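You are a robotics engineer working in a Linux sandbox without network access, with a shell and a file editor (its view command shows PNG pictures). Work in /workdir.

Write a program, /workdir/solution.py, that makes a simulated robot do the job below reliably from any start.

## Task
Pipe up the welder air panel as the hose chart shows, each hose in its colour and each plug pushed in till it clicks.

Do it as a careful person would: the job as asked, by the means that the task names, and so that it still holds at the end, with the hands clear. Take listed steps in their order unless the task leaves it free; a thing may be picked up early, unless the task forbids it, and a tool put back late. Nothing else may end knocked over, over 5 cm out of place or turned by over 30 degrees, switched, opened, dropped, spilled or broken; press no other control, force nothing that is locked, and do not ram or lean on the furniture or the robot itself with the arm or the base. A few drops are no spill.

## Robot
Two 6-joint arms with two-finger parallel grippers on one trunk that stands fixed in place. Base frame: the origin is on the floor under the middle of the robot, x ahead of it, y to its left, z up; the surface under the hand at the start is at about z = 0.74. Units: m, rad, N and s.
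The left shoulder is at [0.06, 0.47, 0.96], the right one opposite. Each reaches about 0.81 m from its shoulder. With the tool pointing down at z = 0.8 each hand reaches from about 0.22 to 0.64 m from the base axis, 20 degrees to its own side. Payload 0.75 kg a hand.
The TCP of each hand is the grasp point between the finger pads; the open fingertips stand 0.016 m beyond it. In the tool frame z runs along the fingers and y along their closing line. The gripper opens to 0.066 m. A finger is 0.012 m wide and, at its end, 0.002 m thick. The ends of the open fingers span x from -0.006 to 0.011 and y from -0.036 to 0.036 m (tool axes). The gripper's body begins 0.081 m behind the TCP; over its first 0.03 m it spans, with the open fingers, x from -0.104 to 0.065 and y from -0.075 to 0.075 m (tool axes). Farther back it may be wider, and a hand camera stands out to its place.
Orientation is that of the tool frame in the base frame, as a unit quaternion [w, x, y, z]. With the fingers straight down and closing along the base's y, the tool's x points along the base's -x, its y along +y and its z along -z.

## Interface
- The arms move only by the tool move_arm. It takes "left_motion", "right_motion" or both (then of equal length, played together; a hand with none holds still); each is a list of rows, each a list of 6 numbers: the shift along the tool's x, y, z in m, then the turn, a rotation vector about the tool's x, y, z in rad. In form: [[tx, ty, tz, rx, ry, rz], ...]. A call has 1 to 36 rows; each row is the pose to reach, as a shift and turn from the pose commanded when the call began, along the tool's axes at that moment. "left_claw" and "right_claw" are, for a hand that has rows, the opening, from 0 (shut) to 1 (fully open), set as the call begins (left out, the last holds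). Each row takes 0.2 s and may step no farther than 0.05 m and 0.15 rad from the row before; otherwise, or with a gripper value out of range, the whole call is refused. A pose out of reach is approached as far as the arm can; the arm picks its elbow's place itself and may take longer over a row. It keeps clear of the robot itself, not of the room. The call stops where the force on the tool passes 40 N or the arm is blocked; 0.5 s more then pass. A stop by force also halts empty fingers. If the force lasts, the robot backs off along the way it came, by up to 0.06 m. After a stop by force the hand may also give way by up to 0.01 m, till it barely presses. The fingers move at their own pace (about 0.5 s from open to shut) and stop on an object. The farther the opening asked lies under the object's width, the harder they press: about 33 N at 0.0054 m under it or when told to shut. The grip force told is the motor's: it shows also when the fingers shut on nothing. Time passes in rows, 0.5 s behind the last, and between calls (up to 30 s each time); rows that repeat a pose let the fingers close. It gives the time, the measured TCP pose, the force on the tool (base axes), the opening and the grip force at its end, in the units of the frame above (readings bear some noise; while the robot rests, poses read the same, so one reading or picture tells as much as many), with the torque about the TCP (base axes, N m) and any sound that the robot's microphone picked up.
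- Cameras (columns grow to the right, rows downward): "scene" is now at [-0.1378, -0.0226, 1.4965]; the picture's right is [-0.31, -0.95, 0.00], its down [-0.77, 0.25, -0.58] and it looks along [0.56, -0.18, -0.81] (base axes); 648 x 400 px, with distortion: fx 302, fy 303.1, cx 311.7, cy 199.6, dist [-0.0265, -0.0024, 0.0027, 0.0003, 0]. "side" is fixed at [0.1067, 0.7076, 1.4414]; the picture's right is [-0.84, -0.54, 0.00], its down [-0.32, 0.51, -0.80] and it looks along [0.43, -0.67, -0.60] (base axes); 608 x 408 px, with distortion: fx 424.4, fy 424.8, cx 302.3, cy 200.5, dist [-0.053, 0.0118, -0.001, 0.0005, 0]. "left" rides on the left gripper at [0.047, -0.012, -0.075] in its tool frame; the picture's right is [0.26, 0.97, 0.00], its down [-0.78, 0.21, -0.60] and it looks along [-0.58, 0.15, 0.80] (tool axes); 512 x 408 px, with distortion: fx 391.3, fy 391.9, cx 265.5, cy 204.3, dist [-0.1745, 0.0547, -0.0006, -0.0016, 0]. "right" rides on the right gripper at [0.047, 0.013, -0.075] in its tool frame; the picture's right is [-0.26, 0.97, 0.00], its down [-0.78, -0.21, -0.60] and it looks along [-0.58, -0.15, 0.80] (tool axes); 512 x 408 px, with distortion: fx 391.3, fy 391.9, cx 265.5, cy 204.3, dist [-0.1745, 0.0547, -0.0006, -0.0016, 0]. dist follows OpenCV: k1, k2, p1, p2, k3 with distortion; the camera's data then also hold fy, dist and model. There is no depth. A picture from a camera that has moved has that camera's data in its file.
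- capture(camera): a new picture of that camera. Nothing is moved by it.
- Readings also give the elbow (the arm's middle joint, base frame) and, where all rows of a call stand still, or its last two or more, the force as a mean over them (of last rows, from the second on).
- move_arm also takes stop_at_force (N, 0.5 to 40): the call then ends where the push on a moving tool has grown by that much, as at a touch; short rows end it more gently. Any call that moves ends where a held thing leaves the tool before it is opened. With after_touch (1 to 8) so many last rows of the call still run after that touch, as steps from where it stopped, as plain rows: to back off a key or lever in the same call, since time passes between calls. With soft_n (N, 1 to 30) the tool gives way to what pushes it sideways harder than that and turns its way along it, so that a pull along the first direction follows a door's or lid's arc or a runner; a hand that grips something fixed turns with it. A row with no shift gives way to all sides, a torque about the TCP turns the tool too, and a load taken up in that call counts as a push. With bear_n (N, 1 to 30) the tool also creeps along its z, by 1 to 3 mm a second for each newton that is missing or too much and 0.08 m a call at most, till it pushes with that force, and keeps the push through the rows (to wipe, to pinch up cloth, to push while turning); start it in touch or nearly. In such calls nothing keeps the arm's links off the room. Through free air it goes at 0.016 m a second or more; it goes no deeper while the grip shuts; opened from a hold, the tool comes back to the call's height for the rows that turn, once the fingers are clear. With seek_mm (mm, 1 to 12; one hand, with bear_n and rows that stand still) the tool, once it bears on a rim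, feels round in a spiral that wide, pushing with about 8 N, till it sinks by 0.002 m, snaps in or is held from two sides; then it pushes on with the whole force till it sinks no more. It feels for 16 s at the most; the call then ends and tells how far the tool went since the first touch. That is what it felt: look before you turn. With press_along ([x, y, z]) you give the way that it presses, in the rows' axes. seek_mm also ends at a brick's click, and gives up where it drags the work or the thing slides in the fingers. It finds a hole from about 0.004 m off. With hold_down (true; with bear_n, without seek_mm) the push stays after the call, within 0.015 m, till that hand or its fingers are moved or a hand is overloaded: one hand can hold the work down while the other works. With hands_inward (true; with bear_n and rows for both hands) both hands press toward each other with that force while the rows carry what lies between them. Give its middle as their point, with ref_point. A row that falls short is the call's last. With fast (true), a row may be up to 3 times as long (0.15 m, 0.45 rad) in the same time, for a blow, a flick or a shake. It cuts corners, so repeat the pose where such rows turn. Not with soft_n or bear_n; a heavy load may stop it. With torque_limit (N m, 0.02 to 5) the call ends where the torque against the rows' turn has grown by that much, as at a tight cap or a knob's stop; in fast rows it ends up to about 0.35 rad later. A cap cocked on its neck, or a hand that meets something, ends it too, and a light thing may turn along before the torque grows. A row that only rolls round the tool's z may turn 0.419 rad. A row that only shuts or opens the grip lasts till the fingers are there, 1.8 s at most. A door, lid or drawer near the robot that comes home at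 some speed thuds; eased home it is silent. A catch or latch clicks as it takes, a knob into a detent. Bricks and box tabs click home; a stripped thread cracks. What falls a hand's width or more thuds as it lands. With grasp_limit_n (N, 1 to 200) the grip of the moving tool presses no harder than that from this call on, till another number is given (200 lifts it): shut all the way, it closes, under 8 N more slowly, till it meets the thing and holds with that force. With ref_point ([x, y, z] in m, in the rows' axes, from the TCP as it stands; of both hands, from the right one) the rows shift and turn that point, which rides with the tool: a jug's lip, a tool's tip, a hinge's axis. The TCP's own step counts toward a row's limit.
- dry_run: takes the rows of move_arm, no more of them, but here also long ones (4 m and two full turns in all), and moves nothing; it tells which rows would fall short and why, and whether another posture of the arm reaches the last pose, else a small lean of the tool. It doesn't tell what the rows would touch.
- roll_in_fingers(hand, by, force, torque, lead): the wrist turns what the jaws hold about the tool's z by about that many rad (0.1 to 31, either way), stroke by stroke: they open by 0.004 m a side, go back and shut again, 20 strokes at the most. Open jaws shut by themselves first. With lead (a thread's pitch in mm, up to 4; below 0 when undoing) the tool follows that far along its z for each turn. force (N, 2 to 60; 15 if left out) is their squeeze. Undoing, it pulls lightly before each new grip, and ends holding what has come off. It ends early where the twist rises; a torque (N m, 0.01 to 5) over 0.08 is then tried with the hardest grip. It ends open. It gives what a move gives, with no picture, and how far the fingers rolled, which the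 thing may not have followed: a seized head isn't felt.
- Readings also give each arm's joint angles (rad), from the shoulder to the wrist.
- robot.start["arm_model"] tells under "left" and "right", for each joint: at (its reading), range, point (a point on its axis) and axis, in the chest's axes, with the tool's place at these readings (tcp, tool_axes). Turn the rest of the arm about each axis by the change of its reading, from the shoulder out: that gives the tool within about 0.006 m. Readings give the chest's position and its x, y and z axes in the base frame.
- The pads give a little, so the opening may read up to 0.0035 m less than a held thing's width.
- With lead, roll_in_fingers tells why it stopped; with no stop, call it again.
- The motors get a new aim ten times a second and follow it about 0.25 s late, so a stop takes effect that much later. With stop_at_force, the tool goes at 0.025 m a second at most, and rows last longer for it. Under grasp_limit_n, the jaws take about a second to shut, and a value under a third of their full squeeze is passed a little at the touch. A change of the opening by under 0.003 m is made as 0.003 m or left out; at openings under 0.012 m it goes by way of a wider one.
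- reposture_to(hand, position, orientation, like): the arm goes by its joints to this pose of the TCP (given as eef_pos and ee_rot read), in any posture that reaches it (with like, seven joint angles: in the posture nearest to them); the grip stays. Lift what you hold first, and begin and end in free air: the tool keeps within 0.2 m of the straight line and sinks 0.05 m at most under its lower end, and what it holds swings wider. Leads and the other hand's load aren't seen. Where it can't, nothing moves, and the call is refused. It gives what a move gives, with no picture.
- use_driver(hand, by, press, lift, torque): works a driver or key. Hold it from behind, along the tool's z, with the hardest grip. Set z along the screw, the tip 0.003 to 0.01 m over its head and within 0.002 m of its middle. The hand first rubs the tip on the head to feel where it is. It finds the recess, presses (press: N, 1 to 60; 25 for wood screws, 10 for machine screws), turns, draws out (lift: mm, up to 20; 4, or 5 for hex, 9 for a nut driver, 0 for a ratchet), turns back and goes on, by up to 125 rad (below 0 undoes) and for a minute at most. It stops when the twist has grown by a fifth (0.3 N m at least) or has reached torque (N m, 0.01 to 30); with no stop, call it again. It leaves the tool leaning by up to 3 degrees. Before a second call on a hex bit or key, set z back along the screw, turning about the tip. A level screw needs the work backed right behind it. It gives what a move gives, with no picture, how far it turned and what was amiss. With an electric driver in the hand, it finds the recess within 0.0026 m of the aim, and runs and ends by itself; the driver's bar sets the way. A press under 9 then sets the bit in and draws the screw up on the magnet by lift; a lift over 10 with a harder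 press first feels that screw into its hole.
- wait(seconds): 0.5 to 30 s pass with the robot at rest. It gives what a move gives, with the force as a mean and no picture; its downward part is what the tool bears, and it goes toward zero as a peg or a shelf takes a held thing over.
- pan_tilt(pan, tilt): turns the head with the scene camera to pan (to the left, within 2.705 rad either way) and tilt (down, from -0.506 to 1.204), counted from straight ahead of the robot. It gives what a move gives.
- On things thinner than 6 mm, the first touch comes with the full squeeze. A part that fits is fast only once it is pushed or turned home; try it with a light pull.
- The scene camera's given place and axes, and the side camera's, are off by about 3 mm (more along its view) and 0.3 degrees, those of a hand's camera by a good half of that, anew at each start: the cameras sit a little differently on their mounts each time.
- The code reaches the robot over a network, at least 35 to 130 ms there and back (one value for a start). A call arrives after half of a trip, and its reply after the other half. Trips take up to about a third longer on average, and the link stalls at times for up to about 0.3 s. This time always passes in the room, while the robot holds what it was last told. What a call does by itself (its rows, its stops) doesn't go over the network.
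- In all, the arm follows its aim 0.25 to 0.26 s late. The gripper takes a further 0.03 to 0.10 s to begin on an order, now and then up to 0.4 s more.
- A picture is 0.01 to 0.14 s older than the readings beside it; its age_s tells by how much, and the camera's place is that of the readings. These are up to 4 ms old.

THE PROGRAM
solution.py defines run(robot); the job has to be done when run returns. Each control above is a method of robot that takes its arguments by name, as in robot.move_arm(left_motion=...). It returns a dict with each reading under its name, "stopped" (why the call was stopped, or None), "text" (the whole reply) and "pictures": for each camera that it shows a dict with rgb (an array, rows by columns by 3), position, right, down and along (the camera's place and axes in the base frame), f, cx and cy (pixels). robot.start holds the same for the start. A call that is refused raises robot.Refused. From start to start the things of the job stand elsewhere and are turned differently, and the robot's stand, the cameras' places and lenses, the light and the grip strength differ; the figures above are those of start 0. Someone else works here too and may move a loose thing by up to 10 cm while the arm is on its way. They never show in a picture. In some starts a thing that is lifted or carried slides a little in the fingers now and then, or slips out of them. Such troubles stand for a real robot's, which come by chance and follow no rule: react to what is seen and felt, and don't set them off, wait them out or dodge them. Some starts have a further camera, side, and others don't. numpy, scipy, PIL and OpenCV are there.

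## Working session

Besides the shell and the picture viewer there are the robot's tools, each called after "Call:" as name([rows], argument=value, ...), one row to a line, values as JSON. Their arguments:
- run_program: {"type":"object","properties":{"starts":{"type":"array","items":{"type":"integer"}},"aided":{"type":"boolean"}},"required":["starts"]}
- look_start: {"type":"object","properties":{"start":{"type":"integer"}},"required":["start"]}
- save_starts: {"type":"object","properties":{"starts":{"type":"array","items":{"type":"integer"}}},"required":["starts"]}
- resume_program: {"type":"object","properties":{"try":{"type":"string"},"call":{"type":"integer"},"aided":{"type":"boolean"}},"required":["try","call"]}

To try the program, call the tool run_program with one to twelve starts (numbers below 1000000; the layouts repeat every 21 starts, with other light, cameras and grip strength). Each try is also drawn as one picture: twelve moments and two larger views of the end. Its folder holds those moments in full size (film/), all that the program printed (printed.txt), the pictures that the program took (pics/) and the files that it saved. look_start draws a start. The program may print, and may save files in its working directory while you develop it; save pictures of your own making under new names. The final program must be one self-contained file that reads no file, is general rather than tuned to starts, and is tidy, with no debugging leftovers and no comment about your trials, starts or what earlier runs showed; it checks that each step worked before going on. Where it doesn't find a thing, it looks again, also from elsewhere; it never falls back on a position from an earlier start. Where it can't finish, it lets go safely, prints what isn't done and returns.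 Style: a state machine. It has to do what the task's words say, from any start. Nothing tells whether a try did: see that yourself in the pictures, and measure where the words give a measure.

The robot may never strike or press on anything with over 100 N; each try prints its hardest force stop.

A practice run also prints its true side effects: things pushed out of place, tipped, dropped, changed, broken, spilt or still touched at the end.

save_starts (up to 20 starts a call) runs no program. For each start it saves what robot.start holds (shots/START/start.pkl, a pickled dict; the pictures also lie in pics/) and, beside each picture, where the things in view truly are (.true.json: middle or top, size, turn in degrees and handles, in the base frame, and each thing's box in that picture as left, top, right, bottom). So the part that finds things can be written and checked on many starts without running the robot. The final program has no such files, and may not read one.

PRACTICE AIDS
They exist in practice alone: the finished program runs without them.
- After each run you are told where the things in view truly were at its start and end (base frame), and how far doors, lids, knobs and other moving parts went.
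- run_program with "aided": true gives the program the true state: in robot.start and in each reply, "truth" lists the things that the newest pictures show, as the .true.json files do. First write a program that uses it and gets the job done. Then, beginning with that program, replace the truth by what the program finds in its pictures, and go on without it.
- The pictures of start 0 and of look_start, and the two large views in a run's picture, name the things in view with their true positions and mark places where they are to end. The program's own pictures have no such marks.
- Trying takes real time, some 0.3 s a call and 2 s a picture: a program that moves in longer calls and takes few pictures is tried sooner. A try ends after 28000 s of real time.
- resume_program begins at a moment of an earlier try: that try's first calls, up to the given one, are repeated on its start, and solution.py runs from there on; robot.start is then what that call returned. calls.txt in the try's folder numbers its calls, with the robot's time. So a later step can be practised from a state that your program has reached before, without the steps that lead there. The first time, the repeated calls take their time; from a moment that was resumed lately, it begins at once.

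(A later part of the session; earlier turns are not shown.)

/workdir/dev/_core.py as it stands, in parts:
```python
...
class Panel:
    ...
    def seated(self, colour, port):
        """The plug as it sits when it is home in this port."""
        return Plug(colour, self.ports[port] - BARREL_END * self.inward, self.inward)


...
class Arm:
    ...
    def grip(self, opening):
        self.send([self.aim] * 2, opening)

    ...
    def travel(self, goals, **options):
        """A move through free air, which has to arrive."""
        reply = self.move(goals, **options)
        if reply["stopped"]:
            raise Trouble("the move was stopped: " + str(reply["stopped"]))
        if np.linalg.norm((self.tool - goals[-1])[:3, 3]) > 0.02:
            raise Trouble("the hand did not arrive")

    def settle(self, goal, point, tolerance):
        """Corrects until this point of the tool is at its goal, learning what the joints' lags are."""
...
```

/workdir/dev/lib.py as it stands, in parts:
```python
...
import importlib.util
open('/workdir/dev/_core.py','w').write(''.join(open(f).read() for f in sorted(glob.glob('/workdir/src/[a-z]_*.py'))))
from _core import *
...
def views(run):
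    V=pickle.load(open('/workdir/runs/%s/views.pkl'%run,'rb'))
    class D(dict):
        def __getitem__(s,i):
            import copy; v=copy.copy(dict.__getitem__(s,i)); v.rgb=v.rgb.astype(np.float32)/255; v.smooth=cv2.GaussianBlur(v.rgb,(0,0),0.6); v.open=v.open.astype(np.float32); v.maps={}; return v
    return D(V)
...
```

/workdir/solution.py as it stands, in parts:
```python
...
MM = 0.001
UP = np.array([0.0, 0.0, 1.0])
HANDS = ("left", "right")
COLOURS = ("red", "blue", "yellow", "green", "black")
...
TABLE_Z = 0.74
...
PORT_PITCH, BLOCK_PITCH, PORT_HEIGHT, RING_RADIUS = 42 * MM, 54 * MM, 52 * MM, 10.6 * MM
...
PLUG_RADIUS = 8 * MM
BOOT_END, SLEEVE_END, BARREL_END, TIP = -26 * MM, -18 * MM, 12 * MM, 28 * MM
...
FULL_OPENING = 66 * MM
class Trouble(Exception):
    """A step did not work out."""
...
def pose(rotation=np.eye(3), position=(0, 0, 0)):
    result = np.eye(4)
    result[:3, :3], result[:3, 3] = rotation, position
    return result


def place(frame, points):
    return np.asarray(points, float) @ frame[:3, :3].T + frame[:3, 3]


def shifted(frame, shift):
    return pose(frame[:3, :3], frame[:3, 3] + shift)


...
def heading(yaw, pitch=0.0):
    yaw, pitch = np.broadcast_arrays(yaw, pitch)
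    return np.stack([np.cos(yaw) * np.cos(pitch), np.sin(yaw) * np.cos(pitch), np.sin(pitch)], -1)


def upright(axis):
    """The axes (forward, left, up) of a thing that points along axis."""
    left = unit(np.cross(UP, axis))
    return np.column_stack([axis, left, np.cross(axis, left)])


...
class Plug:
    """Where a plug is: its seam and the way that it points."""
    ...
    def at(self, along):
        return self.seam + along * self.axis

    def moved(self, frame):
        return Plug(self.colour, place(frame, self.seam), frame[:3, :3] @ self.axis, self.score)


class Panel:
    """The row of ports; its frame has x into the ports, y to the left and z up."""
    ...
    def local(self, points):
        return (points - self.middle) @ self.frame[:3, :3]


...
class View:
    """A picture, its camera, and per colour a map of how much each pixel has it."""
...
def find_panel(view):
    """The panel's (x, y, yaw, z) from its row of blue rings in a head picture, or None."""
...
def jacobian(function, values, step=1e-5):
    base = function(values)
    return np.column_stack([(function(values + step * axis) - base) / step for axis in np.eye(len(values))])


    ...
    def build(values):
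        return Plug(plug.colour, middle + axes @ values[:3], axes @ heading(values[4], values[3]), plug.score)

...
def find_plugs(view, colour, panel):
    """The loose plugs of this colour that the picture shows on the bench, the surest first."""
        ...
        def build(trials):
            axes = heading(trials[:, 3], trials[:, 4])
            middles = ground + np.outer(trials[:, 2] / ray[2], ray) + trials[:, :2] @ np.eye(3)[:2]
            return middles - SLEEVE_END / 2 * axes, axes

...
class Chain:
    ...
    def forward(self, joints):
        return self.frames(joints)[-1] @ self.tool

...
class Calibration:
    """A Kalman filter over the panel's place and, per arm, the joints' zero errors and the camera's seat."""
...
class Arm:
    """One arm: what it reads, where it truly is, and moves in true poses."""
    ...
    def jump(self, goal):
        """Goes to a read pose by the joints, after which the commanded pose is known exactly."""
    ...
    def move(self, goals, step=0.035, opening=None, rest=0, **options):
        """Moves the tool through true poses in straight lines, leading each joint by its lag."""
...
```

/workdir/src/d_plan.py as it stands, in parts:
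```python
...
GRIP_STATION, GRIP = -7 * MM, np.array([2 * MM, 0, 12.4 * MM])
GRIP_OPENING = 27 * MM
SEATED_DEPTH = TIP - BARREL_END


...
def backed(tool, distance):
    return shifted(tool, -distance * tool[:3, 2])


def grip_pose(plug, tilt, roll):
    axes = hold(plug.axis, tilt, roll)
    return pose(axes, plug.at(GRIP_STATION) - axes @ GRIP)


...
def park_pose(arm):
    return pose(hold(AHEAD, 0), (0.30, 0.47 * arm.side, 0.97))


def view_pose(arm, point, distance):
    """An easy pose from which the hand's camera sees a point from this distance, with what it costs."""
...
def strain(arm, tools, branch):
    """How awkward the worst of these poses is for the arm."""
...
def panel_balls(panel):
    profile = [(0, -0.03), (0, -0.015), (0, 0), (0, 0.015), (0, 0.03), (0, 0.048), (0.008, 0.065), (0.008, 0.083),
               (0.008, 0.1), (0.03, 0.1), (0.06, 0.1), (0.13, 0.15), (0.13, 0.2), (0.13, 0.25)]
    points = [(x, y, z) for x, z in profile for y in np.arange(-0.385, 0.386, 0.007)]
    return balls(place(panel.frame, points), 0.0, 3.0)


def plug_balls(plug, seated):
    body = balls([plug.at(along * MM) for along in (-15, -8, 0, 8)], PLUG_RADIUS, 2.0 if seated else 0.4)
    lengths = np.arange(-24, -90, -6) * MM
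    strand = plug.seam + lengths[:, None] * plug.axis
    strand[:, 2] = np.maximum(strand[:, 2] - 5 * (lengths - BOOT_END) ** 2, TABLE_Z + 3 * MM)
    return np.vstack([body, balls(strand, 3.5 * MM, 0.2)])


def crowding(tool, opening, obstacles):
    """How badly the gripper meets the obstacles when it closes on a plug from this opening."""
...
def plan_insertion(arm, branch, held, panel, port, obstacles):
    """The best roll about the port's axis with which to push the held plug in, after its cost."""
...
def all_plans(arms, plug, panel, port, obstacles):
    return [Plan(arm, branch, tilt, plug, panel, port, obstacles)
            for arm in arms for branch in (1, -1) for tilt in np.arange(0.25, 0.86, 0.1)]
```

```bash
cd /workdir; cat > src/e_job.py <<'E'
# ---------------------------------------------------------------- the job

class State(enum.Enum):
    SURVEY = enum.auto()
    CHOOSE = enum.auto()
    FIND = enum.auto()
    APPROACH = enum.auto()
    GRASP = enum.auto()
    CARRY = enum.auto()
    ALIGN = enum.auto()
    PUSH = enum.auto()
    RELEASE = enum.auto()
    SET_DOWN = enum.auto()
    RECOVER = enum.auto()
    FINISH = enum.auto()
    DONE = enum.auto()


class End:
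    """One end of a hose: the port that it belongs in, and where its plug is thought to be."""

    def __init__(self, colour, port, panel):
        self.colour, self.port, self.partner = colour, port, None
        self.plug = Plug(colour, np.append(panel.ports[port, :2] - 0.12 * panel.inward[:2], REST_Z), panel.inward)
        self.seated, self.setbacks = False, 0

    def __str__(self):
        return f"{self.colour} plug for port {self.port + 1}"


class Job:
    """The state machine: each state is a method that gives the next state."""

    PATIENCE = 6

    def __init__(self, robot):
        self.robot = robot
        self.arms = [Arm(robot, hand) for hand in HANDS]
        self.calibration = self.arm = self.end = self.plan = None
        self.ends, self.roll = [], 0.0

    def run(self):
        state = State.SURVEY
        while state is not State.DONE:
            try:
                state = getattr(self, state.name.lower())()
            except (Trouble, self.robot.Refused) as trouble:
                print(f"{state.name.lower()}, {self.end or 'panel'}: {trouble}")
                state = {State.SURVEY: State.FINISH, State.RECOVER: State.FINISH,
                         State.FINISH: State.DONE}.get(state, State.RECOVER)

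    # ---- what is known

    @property
    def panel(self):
        return self.calibration.panel

    def seated_plugs(self):
        return [self.panel.seated(end.colour, end.port) for end in self.ends if end.seated]

    def obstacles(self, end):
        rows = [panel_balls(self.panel)] + [plug_balls(plug, True) for plug in self.seated_plugs()]
        return np.vstack(rows + [plug_balls(other.plug, False) for other in self.ends
                                 if not other.seated and other is not end])

    def look(self):
        return self.arm.look(self.seated_plugs())

    def note(self, view, colours):
        """Matches the plugs in a picture to the loose ends; gives the ends that it shows."""
        shown = []
        for colour in colours:
            ends = [end for end in self.ends if end.colour == colour and not end.seated]
            plugs = find_plugs(view, colour, self.panel)[:len(ends)] if ends else []
            if plugs:
                gaps = np.array([[np.linalg.norm(plug.seam - end.plug.seam) for end in ends] for plug in plugs])
                for row, column in zip(*linear_sum_assignment(gaps ** 2)):
                    ends[column].plug = plugs[row]
                    shown.append(ends[column])
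        return shown

    def tip_error(self):
        """Where the held plug's tip is from its port, as (inward, left, up)."""
        panel = self.panel
        return panel.local(place(self.arm.tool, self.arm.held.at(TIP))) - panel.local(panel.ports[self.end.port])

    def port_pose(self, depth):
        return port_pose(self.panel, self.end.port, self.arm.held, depth, self.roll)

    # ---- moves

    def reach(self, goal, branch=1, opening=None):
        """Takes the empty hand to a pose high over the hoses."""
        if self.arm.branch != branch:
            self.arm.jump(goal, branch)
        self.arm.travel([goal], opening=opening)

    def use(self, arm):
        """Makes this the working arm, with the other one out of its way."""
        if self.arm not in (None, arm):
            self.reach(park_pose(self.arm))
        self.arm = arm

    def view(self, point, distance, colours, arms=None):
        """Looks at a point of the bench from above; gives the ends that this shows."""
        options = [(*view_pose(arm, point, distance), arm) for arm in arms or self.arms]
        cost, goal, arm = min(options, key=lambda option: option[0] + 3 * (option[2] is not self.arm))
        if cost == np.inf:
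            return []
        self.use(arm)
        self.reach(goal, opening=FULL_OPENING)
        return self.note(self.look(), colours)

    def withdraw(self):
        """Draws the open hand out along its fingers and up."""
        clear = backed(self.arm.tool, 0.035)
        high = shifted(clear, max(0.87 - clear[2, 3], 0.01) * UP - 0.015 * self.panel.inward)
        self.arm.travel([clear, high], step=0.025)

    # ---- states

    def survey(self):
        """Finds the panel, reads the chart and looks over the hoses."""
        for arm in self.arms:
            arm.jump(park_pose(arm))
        for pan, tilt in ((0.0, 0.78), (-0.1, 0.68), (0.1, 0.6), (0.0, 0.86)):
            self.robot.pan_tilt(pan=pan, tilt=tilt)
            view = View(self.robot.capture(camera="scene")["pictures"]["scene"])
            panel = find_panel(view)
            chart = None if panel is None else read_chart(view, Panel(*panel))
            if chart:
                break
        else:
            raise Trouble("the panel or its chart was not found")
        self.calibration = Calibration(panel)
        for colour, ports in chart:
            first, second = (End(colour, port, self.panel) for port in ports)
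            first.partner, second.partner = second, first
            self.ends += [first, second]
        self.note(view, COLOURS)
        for arm in self.arms[::-1]:
            arm.calibration = self.calibration
            for sideways in (0.36, 0.2, 0.05):
                self.view(place(self.panel.frame, (-0.12, arm.side * sideways, -PORT_HEIGHT)), 0.3, COLOURS, [arm])
        return State.CHOOSE

    def choose(self):
        """Picks the next end: one whose hose is half done, else that of the hose that hinders the rest least."""
        ends = [end for end in self.ends if not end.seated and end.setbacks < self.PATIENCE]
        if not ends:
            return State.FINISH
        begun = [end for end in ends if end.partner.seated]
        if begun:
            self.end = begun[0]
            return State.FIND
        first = min(ends, key=lambda end: sum(self.harm(end, other) - self.harm(other, end) for other in ends))
        self.end = min((first, first.partner), key=self.effort)
        return State.FIND

    def harm(self, end, other):
        """How much it hinders the other end if the hose of this one is piped up before it."""
        if other in (end, end.partner):
            return 0
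        ports = sorted([end.port, end.partner.port])
        if min(other.port, other.partner.port) < ports[0] and ports[1] < max(other.port, other.partner.port):
            return 10
        plugs = [self.panel.local(each.plug.seam)[1] for each in (end, end.partner, other)]
        final, swept = Panel.SIDEWAYS[ports], np.append(Panel.SIDEWAYS[ports], plugs[:2])
        return (final.min() - 0.03 < plugs[2] < final.max() + 0.03) + 0.5 * (swept.min() < plugs[2] < swept.max())

    def landing(self, end):
        """Where the other plug of the hose is dragged to when this end goes into its port."""
        side = np.sign((end.partner.plug.seam - end.plug.seam) @ upright(end.plug.axis)[:, 1])
        seam = self.panel.ports[end.port] + 0.058 * side * self.panel.left - 0.032 * self.panel.inward
        return Plug(end.colour, np.append(seam[:2], REST_Z), self.panel.inward)

    def effort(self, end):
        """How hard the hose is to pipe up if this end goes first."""
        steps = ((end, end.plug), (end.partner, self.landing(end)))
        costs = [min(plan.cost for plan in all_plans(self.arms, plug, self.panel, each.port, self.obstacles(each)))
                 for each, plug in steps]
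        shift = abs(self.panel.local(end.plug.seam)[1] - Panel.SIDEWAYS[end.port])
        return np.minimum(costs, 30).sum() + shift / 0.03 + 5 * end.setbacks

    def find(self):
        """Looks for the plug where it was last seen, then around there, then along the bench."""
        end, spot = self.end, self.end.plug.seam
        plan = min(all_plans(self.arms, end.plug, self.panel, end.port, self.obstacles(end)), key=lambda plan: plan.cost)
        if end in self.view(spot, 0.24, COLOURS, [plan.arm] if plan.cost < np.inf else None):
            return State.APPROACH
        around = [spot + (back, sideways, 0) for back, sideways in ((-0.05, 0.07), (-0.05, -0.07), (-0.14, 0))]
        along = [place(self.panel.frame, (-0.14, sideways, -PORT_HEIGHT)) for sideways in np.linspace(-0.45, 0.45, 6)]
        for point in around + sorted(along, key=lambda point: np.linalg.norm(point - spot)):
            if end in self.view(point, 0.3, [end.colour]):
                return State.APPROACH
        raise Trouble("the plug was not found")

    def approach(self):
        """Plans the grasp, brings the hand close and measures the plug from there."""
        end = self.end
        plans = all_plans(self.arms, end.plug, self.panel, end.port, self.obstacles(end))
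        self.plan = plan = min(plans, key=lambda plan: (min(plan.cost + (plan.arm is not self.arm), 25), plan.pick_cost))
        if plan.pick_cost > 60:
            raise Trouble("the plug cannot be taken where it lies")
        self.use(plan.arm)
        for _ in range(3):
            near = backed(grip_pose(end.plug, plan.tilt, plan.roll), 0.04)
            high = shifted(near, 0.05 * UP)
            if plan.arm.branch != plan.branch or np.linalg.norm((plan.arm.tool - near)[:2, 3]) > 0.15:
                self.reach(shifted(high, 0.04 * UP), plan.branch)
            self.arm.travel([high, near] if self.arm.tool[2, 3] > high[2, 3] else [near], opening=GRIP_OPENING + 12 * MM)
            before = end.plug
            if end not in self.note(self.look(), [end.colour]):
                raise Trouble("the plug is not where it was")
            if np.linalg.norm(end.plug.seam - before.seam) < 8 * MM and end.plug.axis @ before.axis > 0.97:
                return State.GRASP
        raise Trouble("the plug does not lie still")

    def grasp(self):
        """Goes down along the fingers and closes them on the plug's sleeve."""
        arm, plug = self.arm, self.end.plug
        goal = grip_pose(plug, self.plan.tilt, self.plan.roll)
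        arm.travel([backed(goal, 0.02), backed(goal, 0.004), goal], step=0.016, opening=GRIP_OPENING, rest=1)
        arm.settle(goal, GRIP, 1.8 * MM)
        arm.grip(0)
        if abs(arm.gap - GRIP_GAP) > 0.8 * MM:
            raise Trouble(f"the fingers closed to {arm.gap / MM:.1f} mm, which is not the sleeve alone")
        held = plug.moved(np.linalg.inv(arm.tool))
        arm.held = Plug(plug.colour, held.seam * [1, 0, 1], held.axis * [1, 0, 1])
        return State.CARRY

    def carry(self):
        """Lifts the plug over the hoses and brings it in front of its port."""
        arm, end, panel = self.arm, self.end, self.panel
        cost, self.roll = plan_insertion(arm, arm.branch, arm.held, panel, end.port, self.obstacles(end))
        if cost > 25:
            return State.SET_DOWN
        tip = place(arm.tool, arm.held.at(TIP))
        lift = (CARRY_Z - tip[2]) * UP - max(panel.local(tip)[0] + 0.02, 0) * panel.inward
        ready = self.port_pose(-0.022)
        over = shifted(ready, (CARRY_Z - panel.middle[2]) * UP - 0.012 * panel.inward)
        if not end.partner.seated:
            end.partner.plug = self.landing(end)
        arm.travel([shifted(arm.tool, lift), over, shifted(ready, -0.01 * panel.inward), ready], step=0.03)
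        return State.ALIGN

    def align(self):
        """Sets the plug's tip just before the hole, by pictures that show both."""
        arm = self.arm
        for attempt in range(6):
            if abs(arm.gap - GRIP_GAP) > 2 * MM:
                raise Trouble("the plug has slipped from the fingers")
            self.look()
            depth, *aside = self.tip_error()
            if attempt and depth > -0.012 and np.hypot(*aside) < 1.5 * MM and arm.held.score > 0.45:
                return State.PUSH
            goal = self.port_pose(-0.007)
            arm.travel([goal], step=0.008, rest=1)
            arm.settle(goal, arm.held.at(TIP), 1.2 * MM)
        raise Trouble("the plug could not be lined up with its port")

    def push(self):
        """Pushes along the port's axis, harder each time that the plug stays put, until it clicks."""
        arm, force = self.arm, 0.0
        while force < 36:
            depth = self.tip_error()[0]
            tip, inward = arm.held.at(TIP), self.panel.inward
            torques = force * inward @ jacobian(lambda joints: place(arm.chain.forward(joints), tip), arm.joints + arm.errors)
            reply = arm.move([self.port_pose(max(depth, -0.003) + 0.003)], step=0.004, torques=torques)
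            if "snap" in reply["text"] or "click" in reply["text"]:
                self.end.seated = True
                return State.RELEASE
            if reply["stopped"] or self.tip_error()[0] > 0.035:
                break
            if self.tip_error()[0] - depth < 2.2 * MM:
                force += 4
        raise Trouble("the plug did not click")

    def release(self):
        """Stops pushing, lets go and draws back."""
        self.arm.move([self.arm.tool])
        self.arm.held = None
        self.arm.grip(GRIP_OPENING)
        self.withdraw()
        return State.CHOOSE

    def set_down(self):
        """Lays the held plug on the bench, pointing at the panel, nearer to its port."""
        arm, end, panel = self.arm, self.end, self.panel
        end.setbacks += 1
        obstacles, options = self.obstacles(end), []
        for back, sideways in itertools.product((0.07, 0.1, 0.13, 0.16), np.arange(-0.2, 0.21, 0.02)):
            seam = panel.ports[end.port] - back * panel.inward + sideways * panel.left
            plug = Plug(end.colour, np.append(seam[:2], REST_Z), panel.inward)
            axes = upright(plug.axis) @ arm.held.axes().T
            tool = pose(axes, plug.seam + MM * UP - axes @ arm.held.seam)
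            cost = strain(arm, [tool, shifted(tool, 0.07 * UP)], arm.branch) + crowding(tool, 0.04, obstacles)
            options.append((cost + (sideways / 0.05) ** 2 + ((back - 0.1) / 0.04) ** 2, plug, tool))
        _, end.plug, tool = min(options, key=lambda option: option[0])
        tip = place(arm.tool, arm.held.at(TIP))
        out = shifted(arm.tool, -max(panel.local(tip)[0] + 0.02, 0) * panel.inward)
        arm.travel([out, shifted(out, (CARRY_Z - tip[2]) * UP), shifted(tool, (CARRY_Z - REST_Z) * UP), tool], step=0.025)
        arm.held = None
        arm.grip(GRIP_OPENING)
        self.withdraw()
        return State.CHOOSE

    def recover(self):
        """After a setback: lays down what is still held, and clears the hand."""
        arm = self.arm
        self.end.setbacks += 1
        if arm.held is not None and arm.gap > 8 * MM:
            try:
                return self.set_down()
            except Trouble:
                pass
        arm.held = None
        arm.move([arm.tool], opening=max(arm.gap, GRIP_OPENING), rest=1)
        self.withdraw()
        return State.CHOOSE

    def finish(self):
        """Parks the hands and tells what is left undone."""
        for end in self.ends:
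            if not end.seated:
                print(f"Not done: the {end} is not plugged in.")
        if not self.ends:
            print("Not done: no hose is plugged in.")
        if self.arm is not None:
            self.reach(park_pose(self.arm), opening=FULL_OPENING)
        return State.DONE


def run(robot):
    Job(robot).run()
E
python - <<'E'
s=open('/workdir/src/d_plan.py').read()
s=s.replace('''GRIP_OPENING = 27 * MM
SEATED_DEPTH = TIP - BARREL_END
''','''# The fingers' opening around a plug, and what it reads when they press on the sleeve.
GRIP_OPENING, GRIP_GAP = 27 * MM, 14.5 * MM
SEATED_DEPTH = TIP - BARREL_END
# The height of a plug's axis as it lies on the bench and as it is carried.
REST_Z, CARRY_Z = TABLE_Z + PLUG_RADIUS, TABLE_Z + 85 * MM
''')
open('/workdir/src/d_plan.py','w').write(s)
E
cat > dev/stub.py <<'E'


def read_chart(view, panel):
    return [('blue',(0,3)),('red',(1,2)),('yellow',(4,7)),('black',(5,6)),('green',(8,10)),('yellow',(9,11)),('red',(12,15)),('blue',(13,14))]
E
cat > dev/tail.py <<'E'


# ---- development recorder ----
import pickle as _pk, time as _tm, traceback as _tb
_inner_run = run
_LIMIT = LIMIT_PLACEHOLDER
_REC = None
def _n(v, k=1000, d=1): return '[' + ' '.join('%.*f' % (d, k * x) for x in np.ravel(v)) + ']'
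def _show(p): return '%s %s yaw %.0f pitch %.0f s %.2f' % (p.colour, _n(p.seam), np.degrees(np.arctan2(p.axis[1], p.axis[0])), np.degrees(np.arcsin(p.axis[2])), p.score)
class _Rec:
    def __init__(s, robot):
        s._r = robot; s.start = robot.start; s.Refused = robot.Refused; s.log = []; s.clock = 0; s.views = {}; s.truth = []; s.job = None
        s._add('start', {}, robot.start)
    def _add(s, name, kw, r):
        d = {k: v for k, v in r.items() if k != 'pictures'}
        d['pictures'] = {c: {k: (v if k != 'rgb' else cv2.imencode('.png', v)[1].tobytes()) for k, v in p.items()} for c, p in r.get('pictures', {}).items()}
        s.log.append((name, kw, d)); s.clock = r.get('clock', s.clock)
        if name == 'capture': s.truth = [t for t in r.get('truth', []) if 'plug' in t['name']]
    def __getattr__(s, name):
        f = getattr(s._r, name)
        def g(**kw):
            r = f(**kw); s._add(name, kw, r)
            ex = [l for l in r['text'].split(chr(10)) if not l.startswith(('clock', 'left_', 'right_', 'chest', 'head', 'taken', 'stops so far')) and 'allow a turn' not in l]
            if ex or name != 'move_arm' and kw.get('camera') not in HANDS: print('    #%d' % (len(s.log) - 1), name, kw.get('camera', ''), ' | '.join(ex))
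            return r
        return g
def _true(p):
    T = [t for t in _REC.truth if np.linalg.norm(np.array(t['centre']) - p.seam) < 0.02]
    if not T: return ''
    t = min(T, key=lambda t: np.linalg.norm(np.array(t['centre']) - p.seam)); a = heading(np.radians(t['yaw'] + 90), np.radians(90 - t['tilt']))
    return ' TRUE d%s yaw %.0f pitch %.0f' % (_n(p.seam - np.array(t['centre']) + 0.001 * a), (t['yaw'] + 270) % 360 - 180, 90 - t['tilt'])
def _wrap(cls, name, after=None, before=None):
    f = getattr(cls, name)
    def g(self, *a, **k):
        if before:
            r = before(self, *a, **k)
            if r is not None: return r
        r = f(self, *a, **k)
        if after: after(self, r, *a, **k)
        return r
    setattr(cls, name, g)
def _state(name):
    def b(j):
        _REC.job = j
        if name == 'choose' and (sum(e.seated for e in j.ends) >= _LIMIT or _REC.clock > 70 * _LIMIT + 60): return State.FINISH
        print('%s %s t=%.0f #%d' % (name.upper(), j.end if name != 'choose' else '', _REC.clock, len(_REC.log) - 1), ('plan %s b%d tilt %.2f roll %.2f pick %.1f cost %.1f' % (j.plan.arm.hand, j.plan.branch, j.plan.tilt, j.plan.roll, j.plan.pick_cost, j.plan.cost)) if name == 'grasp' else 'roll %.2f' % j.roll if name == 'align' else '')
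    _wrap(Job, name, before=b)
for _s in State:
    if _s is not State.DONE: _state(_s.name.lower())
def _moved(a, r, goals, **k):
    j = _REC.job; g = goals[-1]
    if 'torques' in k: print('    push tip', _n(j.tip_error()), 'F', _n(a.force, 1), 'gap %.1f' % (a.gap * 1000), 'f %.0f' % (np.linalg.norm(k['torques']) and k['torques'] @ k['torques'] / (j.panel.inward @ jacobian(lambda q: place(a.chain.forward(q), a.held.at(TIP)), a.joints + a.errors) @ k['torques'])))
    else: print('    move', a.hand[0], _n(g[:3, 3], d=0), 'err', _n((a.tool - g)[:3, 3]), 'F', _n(a.force, 1, 0), 'gap %.1f' % (a.gap * 1000), 'q', _n(a.joints, 1, 2))
_wrap(Arm, 'move', _moved)
def _looked(a, v, hidden=()):
    j = _REC.job; i = len(_REC.log) - 1
    _REC.views[i] = dict(frame=v.frame, tool=v.tool, gap=a.gap, hand=a.hand, panel=a.calibration.state[:4].copy(), state=a.calibration.state.copy(), held=a.held and (a.held.colour, a.held.seam, a.held.axis, a.held.score), seated=[(e.colour, e.port) for e in j.ends if e.seated], end=j.end and (j.end.colour, j.end.port))
    print('  #%d look rings %s' % (i, [int(r) for r in v.rings]), '' if a.held is None else 'held %s pitch %.1f yaw %.1f s %.2f tip %s%s' % (_n(a.held.at(GRIP_STATION) - GRIP), np.degrees(np.arctan2(a.held.axis[2], -a.held.axis[0]) - j.plan.tilt), np.degrees(a.held.axis[1]), a.held.score, _n(j.tip_error()), _true(a.held.moved(v.tool))))
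_wrap(Arm, 'look', _looked)
def _noted(j, shown, view, colours):
    for e in shown: print('      %s%d' % ('*' if e is j.end else ' ', e.port), _show(e.plug), _true(e.plug))
_wrap(Job, 'note', _noted)
_wrap(Arm, 'grip', lambda a, r, o: print('    grip gap %.1f' % (a.gap * 1000), 'force', _REC.log[-1][2].get(a.hand + '_gripper_force')))
EXTRA_PLACEHOLDER
def run(robot):
    import sys
    global _REC
    _REC = rec = _Rec(robot); t = _tm.time(); out = sys.stdout; sys.stdout = open('trace.txt', 'w'); np.set_printoptions(suppress=True, linewidth=200); err = ''
    try:
        _inner_run(rec)
        rec.capture(camera='scene')
    except Exception:
        print(_tb.format_exc()); err = _tb.format_exc()[-300:]
    finally:
        _pk.dump(rec.log, open('log.pkl', 'wb')); _pk.dump(rec.views, open('views.pkl', 'wb')); sys.stdout.close(); sys.stdout = out
        print('seated', sum(e.seated for e in rec.job.ends), 'setbacks', sum(e.setbacks for e in rec.job.ends), 'clock %.0f real %.0f' % (rec.clock, _tm.time() - t), err)
E
cat > dev/x1.py <<'E'
def _pre(j): j.arm.look()
_wrap(Job, 'release', before=_pre)
_wrap(Job, 'recover', before=_pre)
E
cat > build.sh <<'E'
#!/bin/bash
# usage: build.sh LIMIT [extra files]   (dev build)   |   build.sh final
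cd /workdir
if [ "$1" = final ]; then cat src/[a-z]_*.py > solution.py; exit; fi
L=$1; shift
python - "$L" "$@" <<'P'
import sys,glob
s=''.join(open(f).read() for f in sorted(glob.glob('src/[a-z]_*.py')))
if 'def read_chart' not in s: s+=open('dev/stub.py').read()
s+=open('dev/tail.py').read().replace('LIMIT_PLACEHOLDER',sys.argv[1]).replace('EXTRA_PLACEHOLDER',''.join(open(f).read() for f in sys.argv[2:]))
open('solution.py','w').write(s); compile(s,'s','exec')
P
E
chmod +x build.sh; ./build.sh 2 dev/x1.py; python -c "import solution"; rm -rf __pycache__
```

```text
(no output)
```

```bash
cd /workdir; ls src dev/stub.py dev/x1.py build.sh; wc -l solution.py; ls runs
```

```text
build.sh
dev/stub.py
dev/x1.py

src:
a_base.py
b_panel.py
b_plug.py
c_arm.py
d_plan.py
e_job.py
1369 solution.py
002_start0
003_start0
003_start1
003_start5
004_start1
004_start13
```

Call:
run_program(starts=[1,13,0,5], aided=true)

```text
start 1: the program ran to its end; ended at 123 s after 112 calls; force stops 1, the hardest at 49 N; side effects: none; picture: runs/005_start1/film.png
truly, at the start (base frame, m): blue air hose middle [0.313, 0.268, 0.744]; blue hose plug middle [0.426, 0.26, 0.748], turned -106.0 degrees; blue hose plug middle [0.413, 0.214, 0.748], turned -106.0 degrees; red air hose middle [0.357, 0.376, 0.744]; red hose plug middle [0.463, 0.418, 0.748], turned -81.0 degrees; red hose plug middle [0.47, 0.371, 0.748], turned -81.0 degrees; yellow air hose middle [0.354, 0.138, 0.744]; yellow hose plug middle [0.464, 0.163, 0.748], turned -90.0 degrees; yellow hose plug middle [0.464, 0.115, 0.748], turned -90.0 degrees; black air hose middle [0.312, -0.058, 0.744]; black hose plug middle [0.419, -0.021, 0.748], turned -83.0 degrees; black hose plug middle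 [0.425, -0.068, 0.748], turned -83.0 degrees; green air hose middle [0.346, 0.037, 0.744]; green hose plug middle [0.453, 0.074, 0.748], turned -83.0 degrees; green hose plug middle [0.458, 0.027, 0.748], turned -83.0 degrees; yellow air hose middle [0.296, -0.276, 0.744]
truly, at the end (base frame, m): blue air hose middle [0.421, 0.224, 0.758]; blue hose plug middle [0.516, 0.289, 0.748], turned -71.0 degrees; blue hose plug middle [0.538, 0.213, 0.79], turned -89.0 degrees; red air hose middle [0.357, 0.376, 0.744]; red hose plug middle [0.463, 0.418, 0.748], turned -81.0 degrees; red hose plug middle [0.47, 0.371, 0.748], turned -81.0 degrees; yellow air hose middle [0.354, 0.138, 0.744]; yellow hose plug middle [0.464, 0.163, 0.748], turned -90.0 degrees; yellow hose plug middle [0.464, 0.115, 0.748], turned -90.0 degrees; black air hose middle [0.312, -0.058, 0.744]; black hose plug middle [0.419, -0.021, 0.748], turned -83.0 degrees; black hose plug middle [0.425, -0.068, 0.748], turned -83.0 degrees; green air hose middle [0.346, 0.037, 0.744]; green hose plug middle [0.453, 0.074, 0.748], turned -83.0 degrees; green hose plug middle [0.458, 0.027, 0.748], turned -83.0 degrees; yellow air hose middle [0.298, -0.274, 0.744]
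seated 2 setbacks 6 clock 122 real 422

start 13: the program ran to its end; ended at 153 s after 142 calls; force stops 3, the hardest at 40 N; side effects: none; picture: runs/005_start13/film.png
truly, at the start (base frame, m): blue air hose middle [0.374, 0.169, 0.744]; blue hose plug middle [0.487, 0.175, 0.748], turned -99.0 degrees; blue hose plug middle [0.48, 0.128, 0.748], turned -99.0 degrees; red air hose middle [0.344, 0.274, 0.744]; red hose plug middle [0.452, 0.309, 0.748], turned -85.0 degrees; red hose plug middle [0.457, 0.261, 0.748], turned -85.0 degrees; yellow air hose middle [0.348, 0.043, 0.744]; yellow hose plug middle [0.457, 0.072, 0.748], turned -87.0 degrees; yellow hose plug middle [0.46, 0.025, 0.748], turned -87.0 degrees; black air hose middle [0.394, -0.144, 0.744]; black hose plug middle [0.507, -0.129, 0.748], turned -95.0 degrees; black hose plug middle [0.503, -0.177, 0.748], turned -95.0 degrees; green air hose middle [0.288, -0.055, 0.744]; green hose plug middle [0.394, -0.015, 0.748], turned -82.0 degrees; green hose plug middle [0.401, -0.063, 0.748], turned -82.0 degrees; yellow air hose middle [0.328, -0.372, 0.744]
truly, at the end (base frame, m): blue air hose middle [0.433, 0.119, 0.758]; blue hose plug middle [0.521, 0.053, 0.748], turned -134.0 degrees; blue hose plug middle [0.539, 0.113, 0.789], turned -90.0 degrees; red air hose middle [0.344, 0.274, 0.744]; red hose plug middle [0.452, 0.309, 0.748], turned -85.0 degrees; red hose plug middle [0.457, 0.261, 0.748], turned -85.0 degrees; yellow air hose middle [0.348, 0.043, 0.744]; yellow hose plug middle [0.457, 0.072, 0.748], turned -89.0 degrees; yellow hose plug middle [0.46, 0.024, 0.748], turned -87.0 degrees; black air hose middle [0.394, -0.144, 0.744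]; black hose plug middle [0.507, -0.129, 0.748], turned -95.0 degrees; black hose plug middle [0.503, -0.177, 0.748], turned -95.0 degrees; green air hose middle [0.288, -0.055, 0.744]; green hose plug middle [0.394, -0.015, 0.748], turned -82.0 degrees; green hose plug middle [0.401, -0.063, 0.748], turned -82.0 degrees; yellow air hose middle [0.345, -0.398, 0.744]
seated 2 setbacks 6 clock 153 real 627

start 0: the program ran to its end; ended at 234 s after 203 calls; force stops 1, the hardest at 40 N; side effects: none; picture: runs/005_start0/film.png
truly, at the start (base frame, m): blue air hose middle [0.273, 0.181, 0.744]; blue hose plug middle [0.351, 0.263, 0.748], turned -56.0 degrees; blue hose plug middle [0.378, 0.223, 0.748], turned -56.0 degrees; red air hose middle [0.315, 0.291, 0.744]; red hose plug middle [0.413, 0.341, 0.748], turned -70.0 degrees; red hose plug middle [0.43, 0.296, 0.748], turned -70.0 degrees; yellow air hose middle [0.285, 0.08, 0.744]; yellow hose plug middle [0.363, 0.162, 0.748], turned -56.0 degrees; yellow hose plug middle [0.39, 0.123, 0.748], turned -56.0 degrees; black air hose middle [0.383, -0.053, 0.744]; black hose plug middle [0.493, -0.024, 0.748], turned -87.0 degrees; black hose plug middle [0.495, -0.072, 0.748], turned -87.0 degrees; green air hose middle [0.356, 0.123, 0.753]; green hose plug middle [0.462, 0.094, 0.748], turned -113.0 degrees; green hose plug middle [0.443, 0.051, 0.748], turned -113.0 degrees; yellow air hose middle [0.395, -0.258, 0.744]
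truly, at the end (base frame, m): blue air hose middle [0.278, 0.179, 0.744]; blue hose plug middle [0.364, 0.252, 0.748], turned -62.0 degrees; blue hose plug middle [0.384, 0.217, 0.748], turned -59.0 degrees; red air hose middle [0.315, 0.289, 0.744]; red hose plug middle [0.413, 0.342, 0.748], turned -70.0 degrees; red hose plug middle [0.43, 0.292, 0.748], turned -70.0 degrees; yellow air hose middle [0.354, 0.12, 0.744]; yellow hose plug middle [0.467, 0.145, 0.748], turned -92.0 degrees; yellow hose plug middle [0.461, 0.082, 0.748], turned -96.0 degrees; black air hose middle [0.386, -0.055, 0.744]; black hose plug middle [0.497, -0.032, 0.748], turned -88.0 degrees; black hose plug middle [0.497, -0.072, 0.748], turned -87.0 degrees; green air hose middle [0.454, 0.108, 0.753]; green hose plug middle [0.518, 0.007, 0.748], turned -155.0 degrees; green hose plug middle [0.438, -0.004, 0.748], turned -165.0 degrees; yellow air hose middle [0.4, -0.257, 0.744]
seated 0 setbacks 12 clock 234 real 1228

start 5: the program ran to its end; ended at 202 s after 171 calls; force stops 7, the hardest at 50 N; side effects: none; picture: runs/005_start5/film.png
truly, at the start (base frame, m): blue air hose middle [0.304, 0.158, 0.744]; blue hose plug middle [0.415, 0.183, 0.748], turned -90.0 degrees; blue hose plug middle [0.415, 0.135, 0.748], turned -90.0 degrees; red air hose middle [0.314, 0.238, 0.744]; red hose plug middle [0.422, 0.275, 0.748], turned -84.0 degrees; red hose plug middle [0.427, 0.227, 0.748], turned -84.0 degrees; yellow air hose middle [0.287, 0.011, 0.744]; yellow hose plug middle [0.388, 0.061, 0.748], turned -76.0 degrees; yellow hose plug middle [0.399, 0.014, 0.748], turned -76.0 degrees; black air hose middle [0.318, -0.149, 0.744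]; black hose plug middle [0.43, -0.134, 0.748], turned -95.0 degrees; black hose plug middle [0.426, -0.181, 0.748], turned -95.0 degrees; green air hose middle [0.398, -0.092, 0.744]; green hose plug middle [0.509, -0.067, 0.748], turned -89.0 degrees; green hose plug middle [0.509, -0.115, 0.748], turned -89.0 degrees; yellow air hose middle [0.381, -0.385, 0.748]
truly, at the end (base frame, m): blue air hose middle [0.304, 0.158, 0.744]; blue hose plug middle [0.415, 0.183, 0.748], turned -90.0 degrees; blue hose plug middle [0.415, 0.135, 0.748], turned -90.0 degrees; red air hose middle [0.314, 0.238, 0.744]; red hose plug middle [0.422, 0.275, 0.748], turned -84.0 degrees; red hose plug middle [0.427, 0.227, 0.748], turned -84.0 degrees; yellow air hose middle [0.412, -0.058, 0.761]; yellow hose plug middle [0.473, 0.053, 0.748], turned -45.0 degrees; yellow hose plug middle [0.538, -0.079, 0.79], turned -89.0 degrees; black air hose middle [0.318, -0.149, 0.744]; black hose plug middle [0.43, -0.134, 0.748], turned -95.0 degrees; black hose plug middle [0.426, -0.181, 0.748], turned -95.0 degrees; green air hose middle [0.4, -0.095, 0.744]; green hose plug middle [0.512, -0.082, 0.748], turned -94.0 degrees; green hose plug middle [0.51, -0.115, 0.748], turned -88.0 degrees; yellow air hose middle [0.381, -0.385, 0.748]
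seated 2 setbacks 8 clock 202 real 754
```

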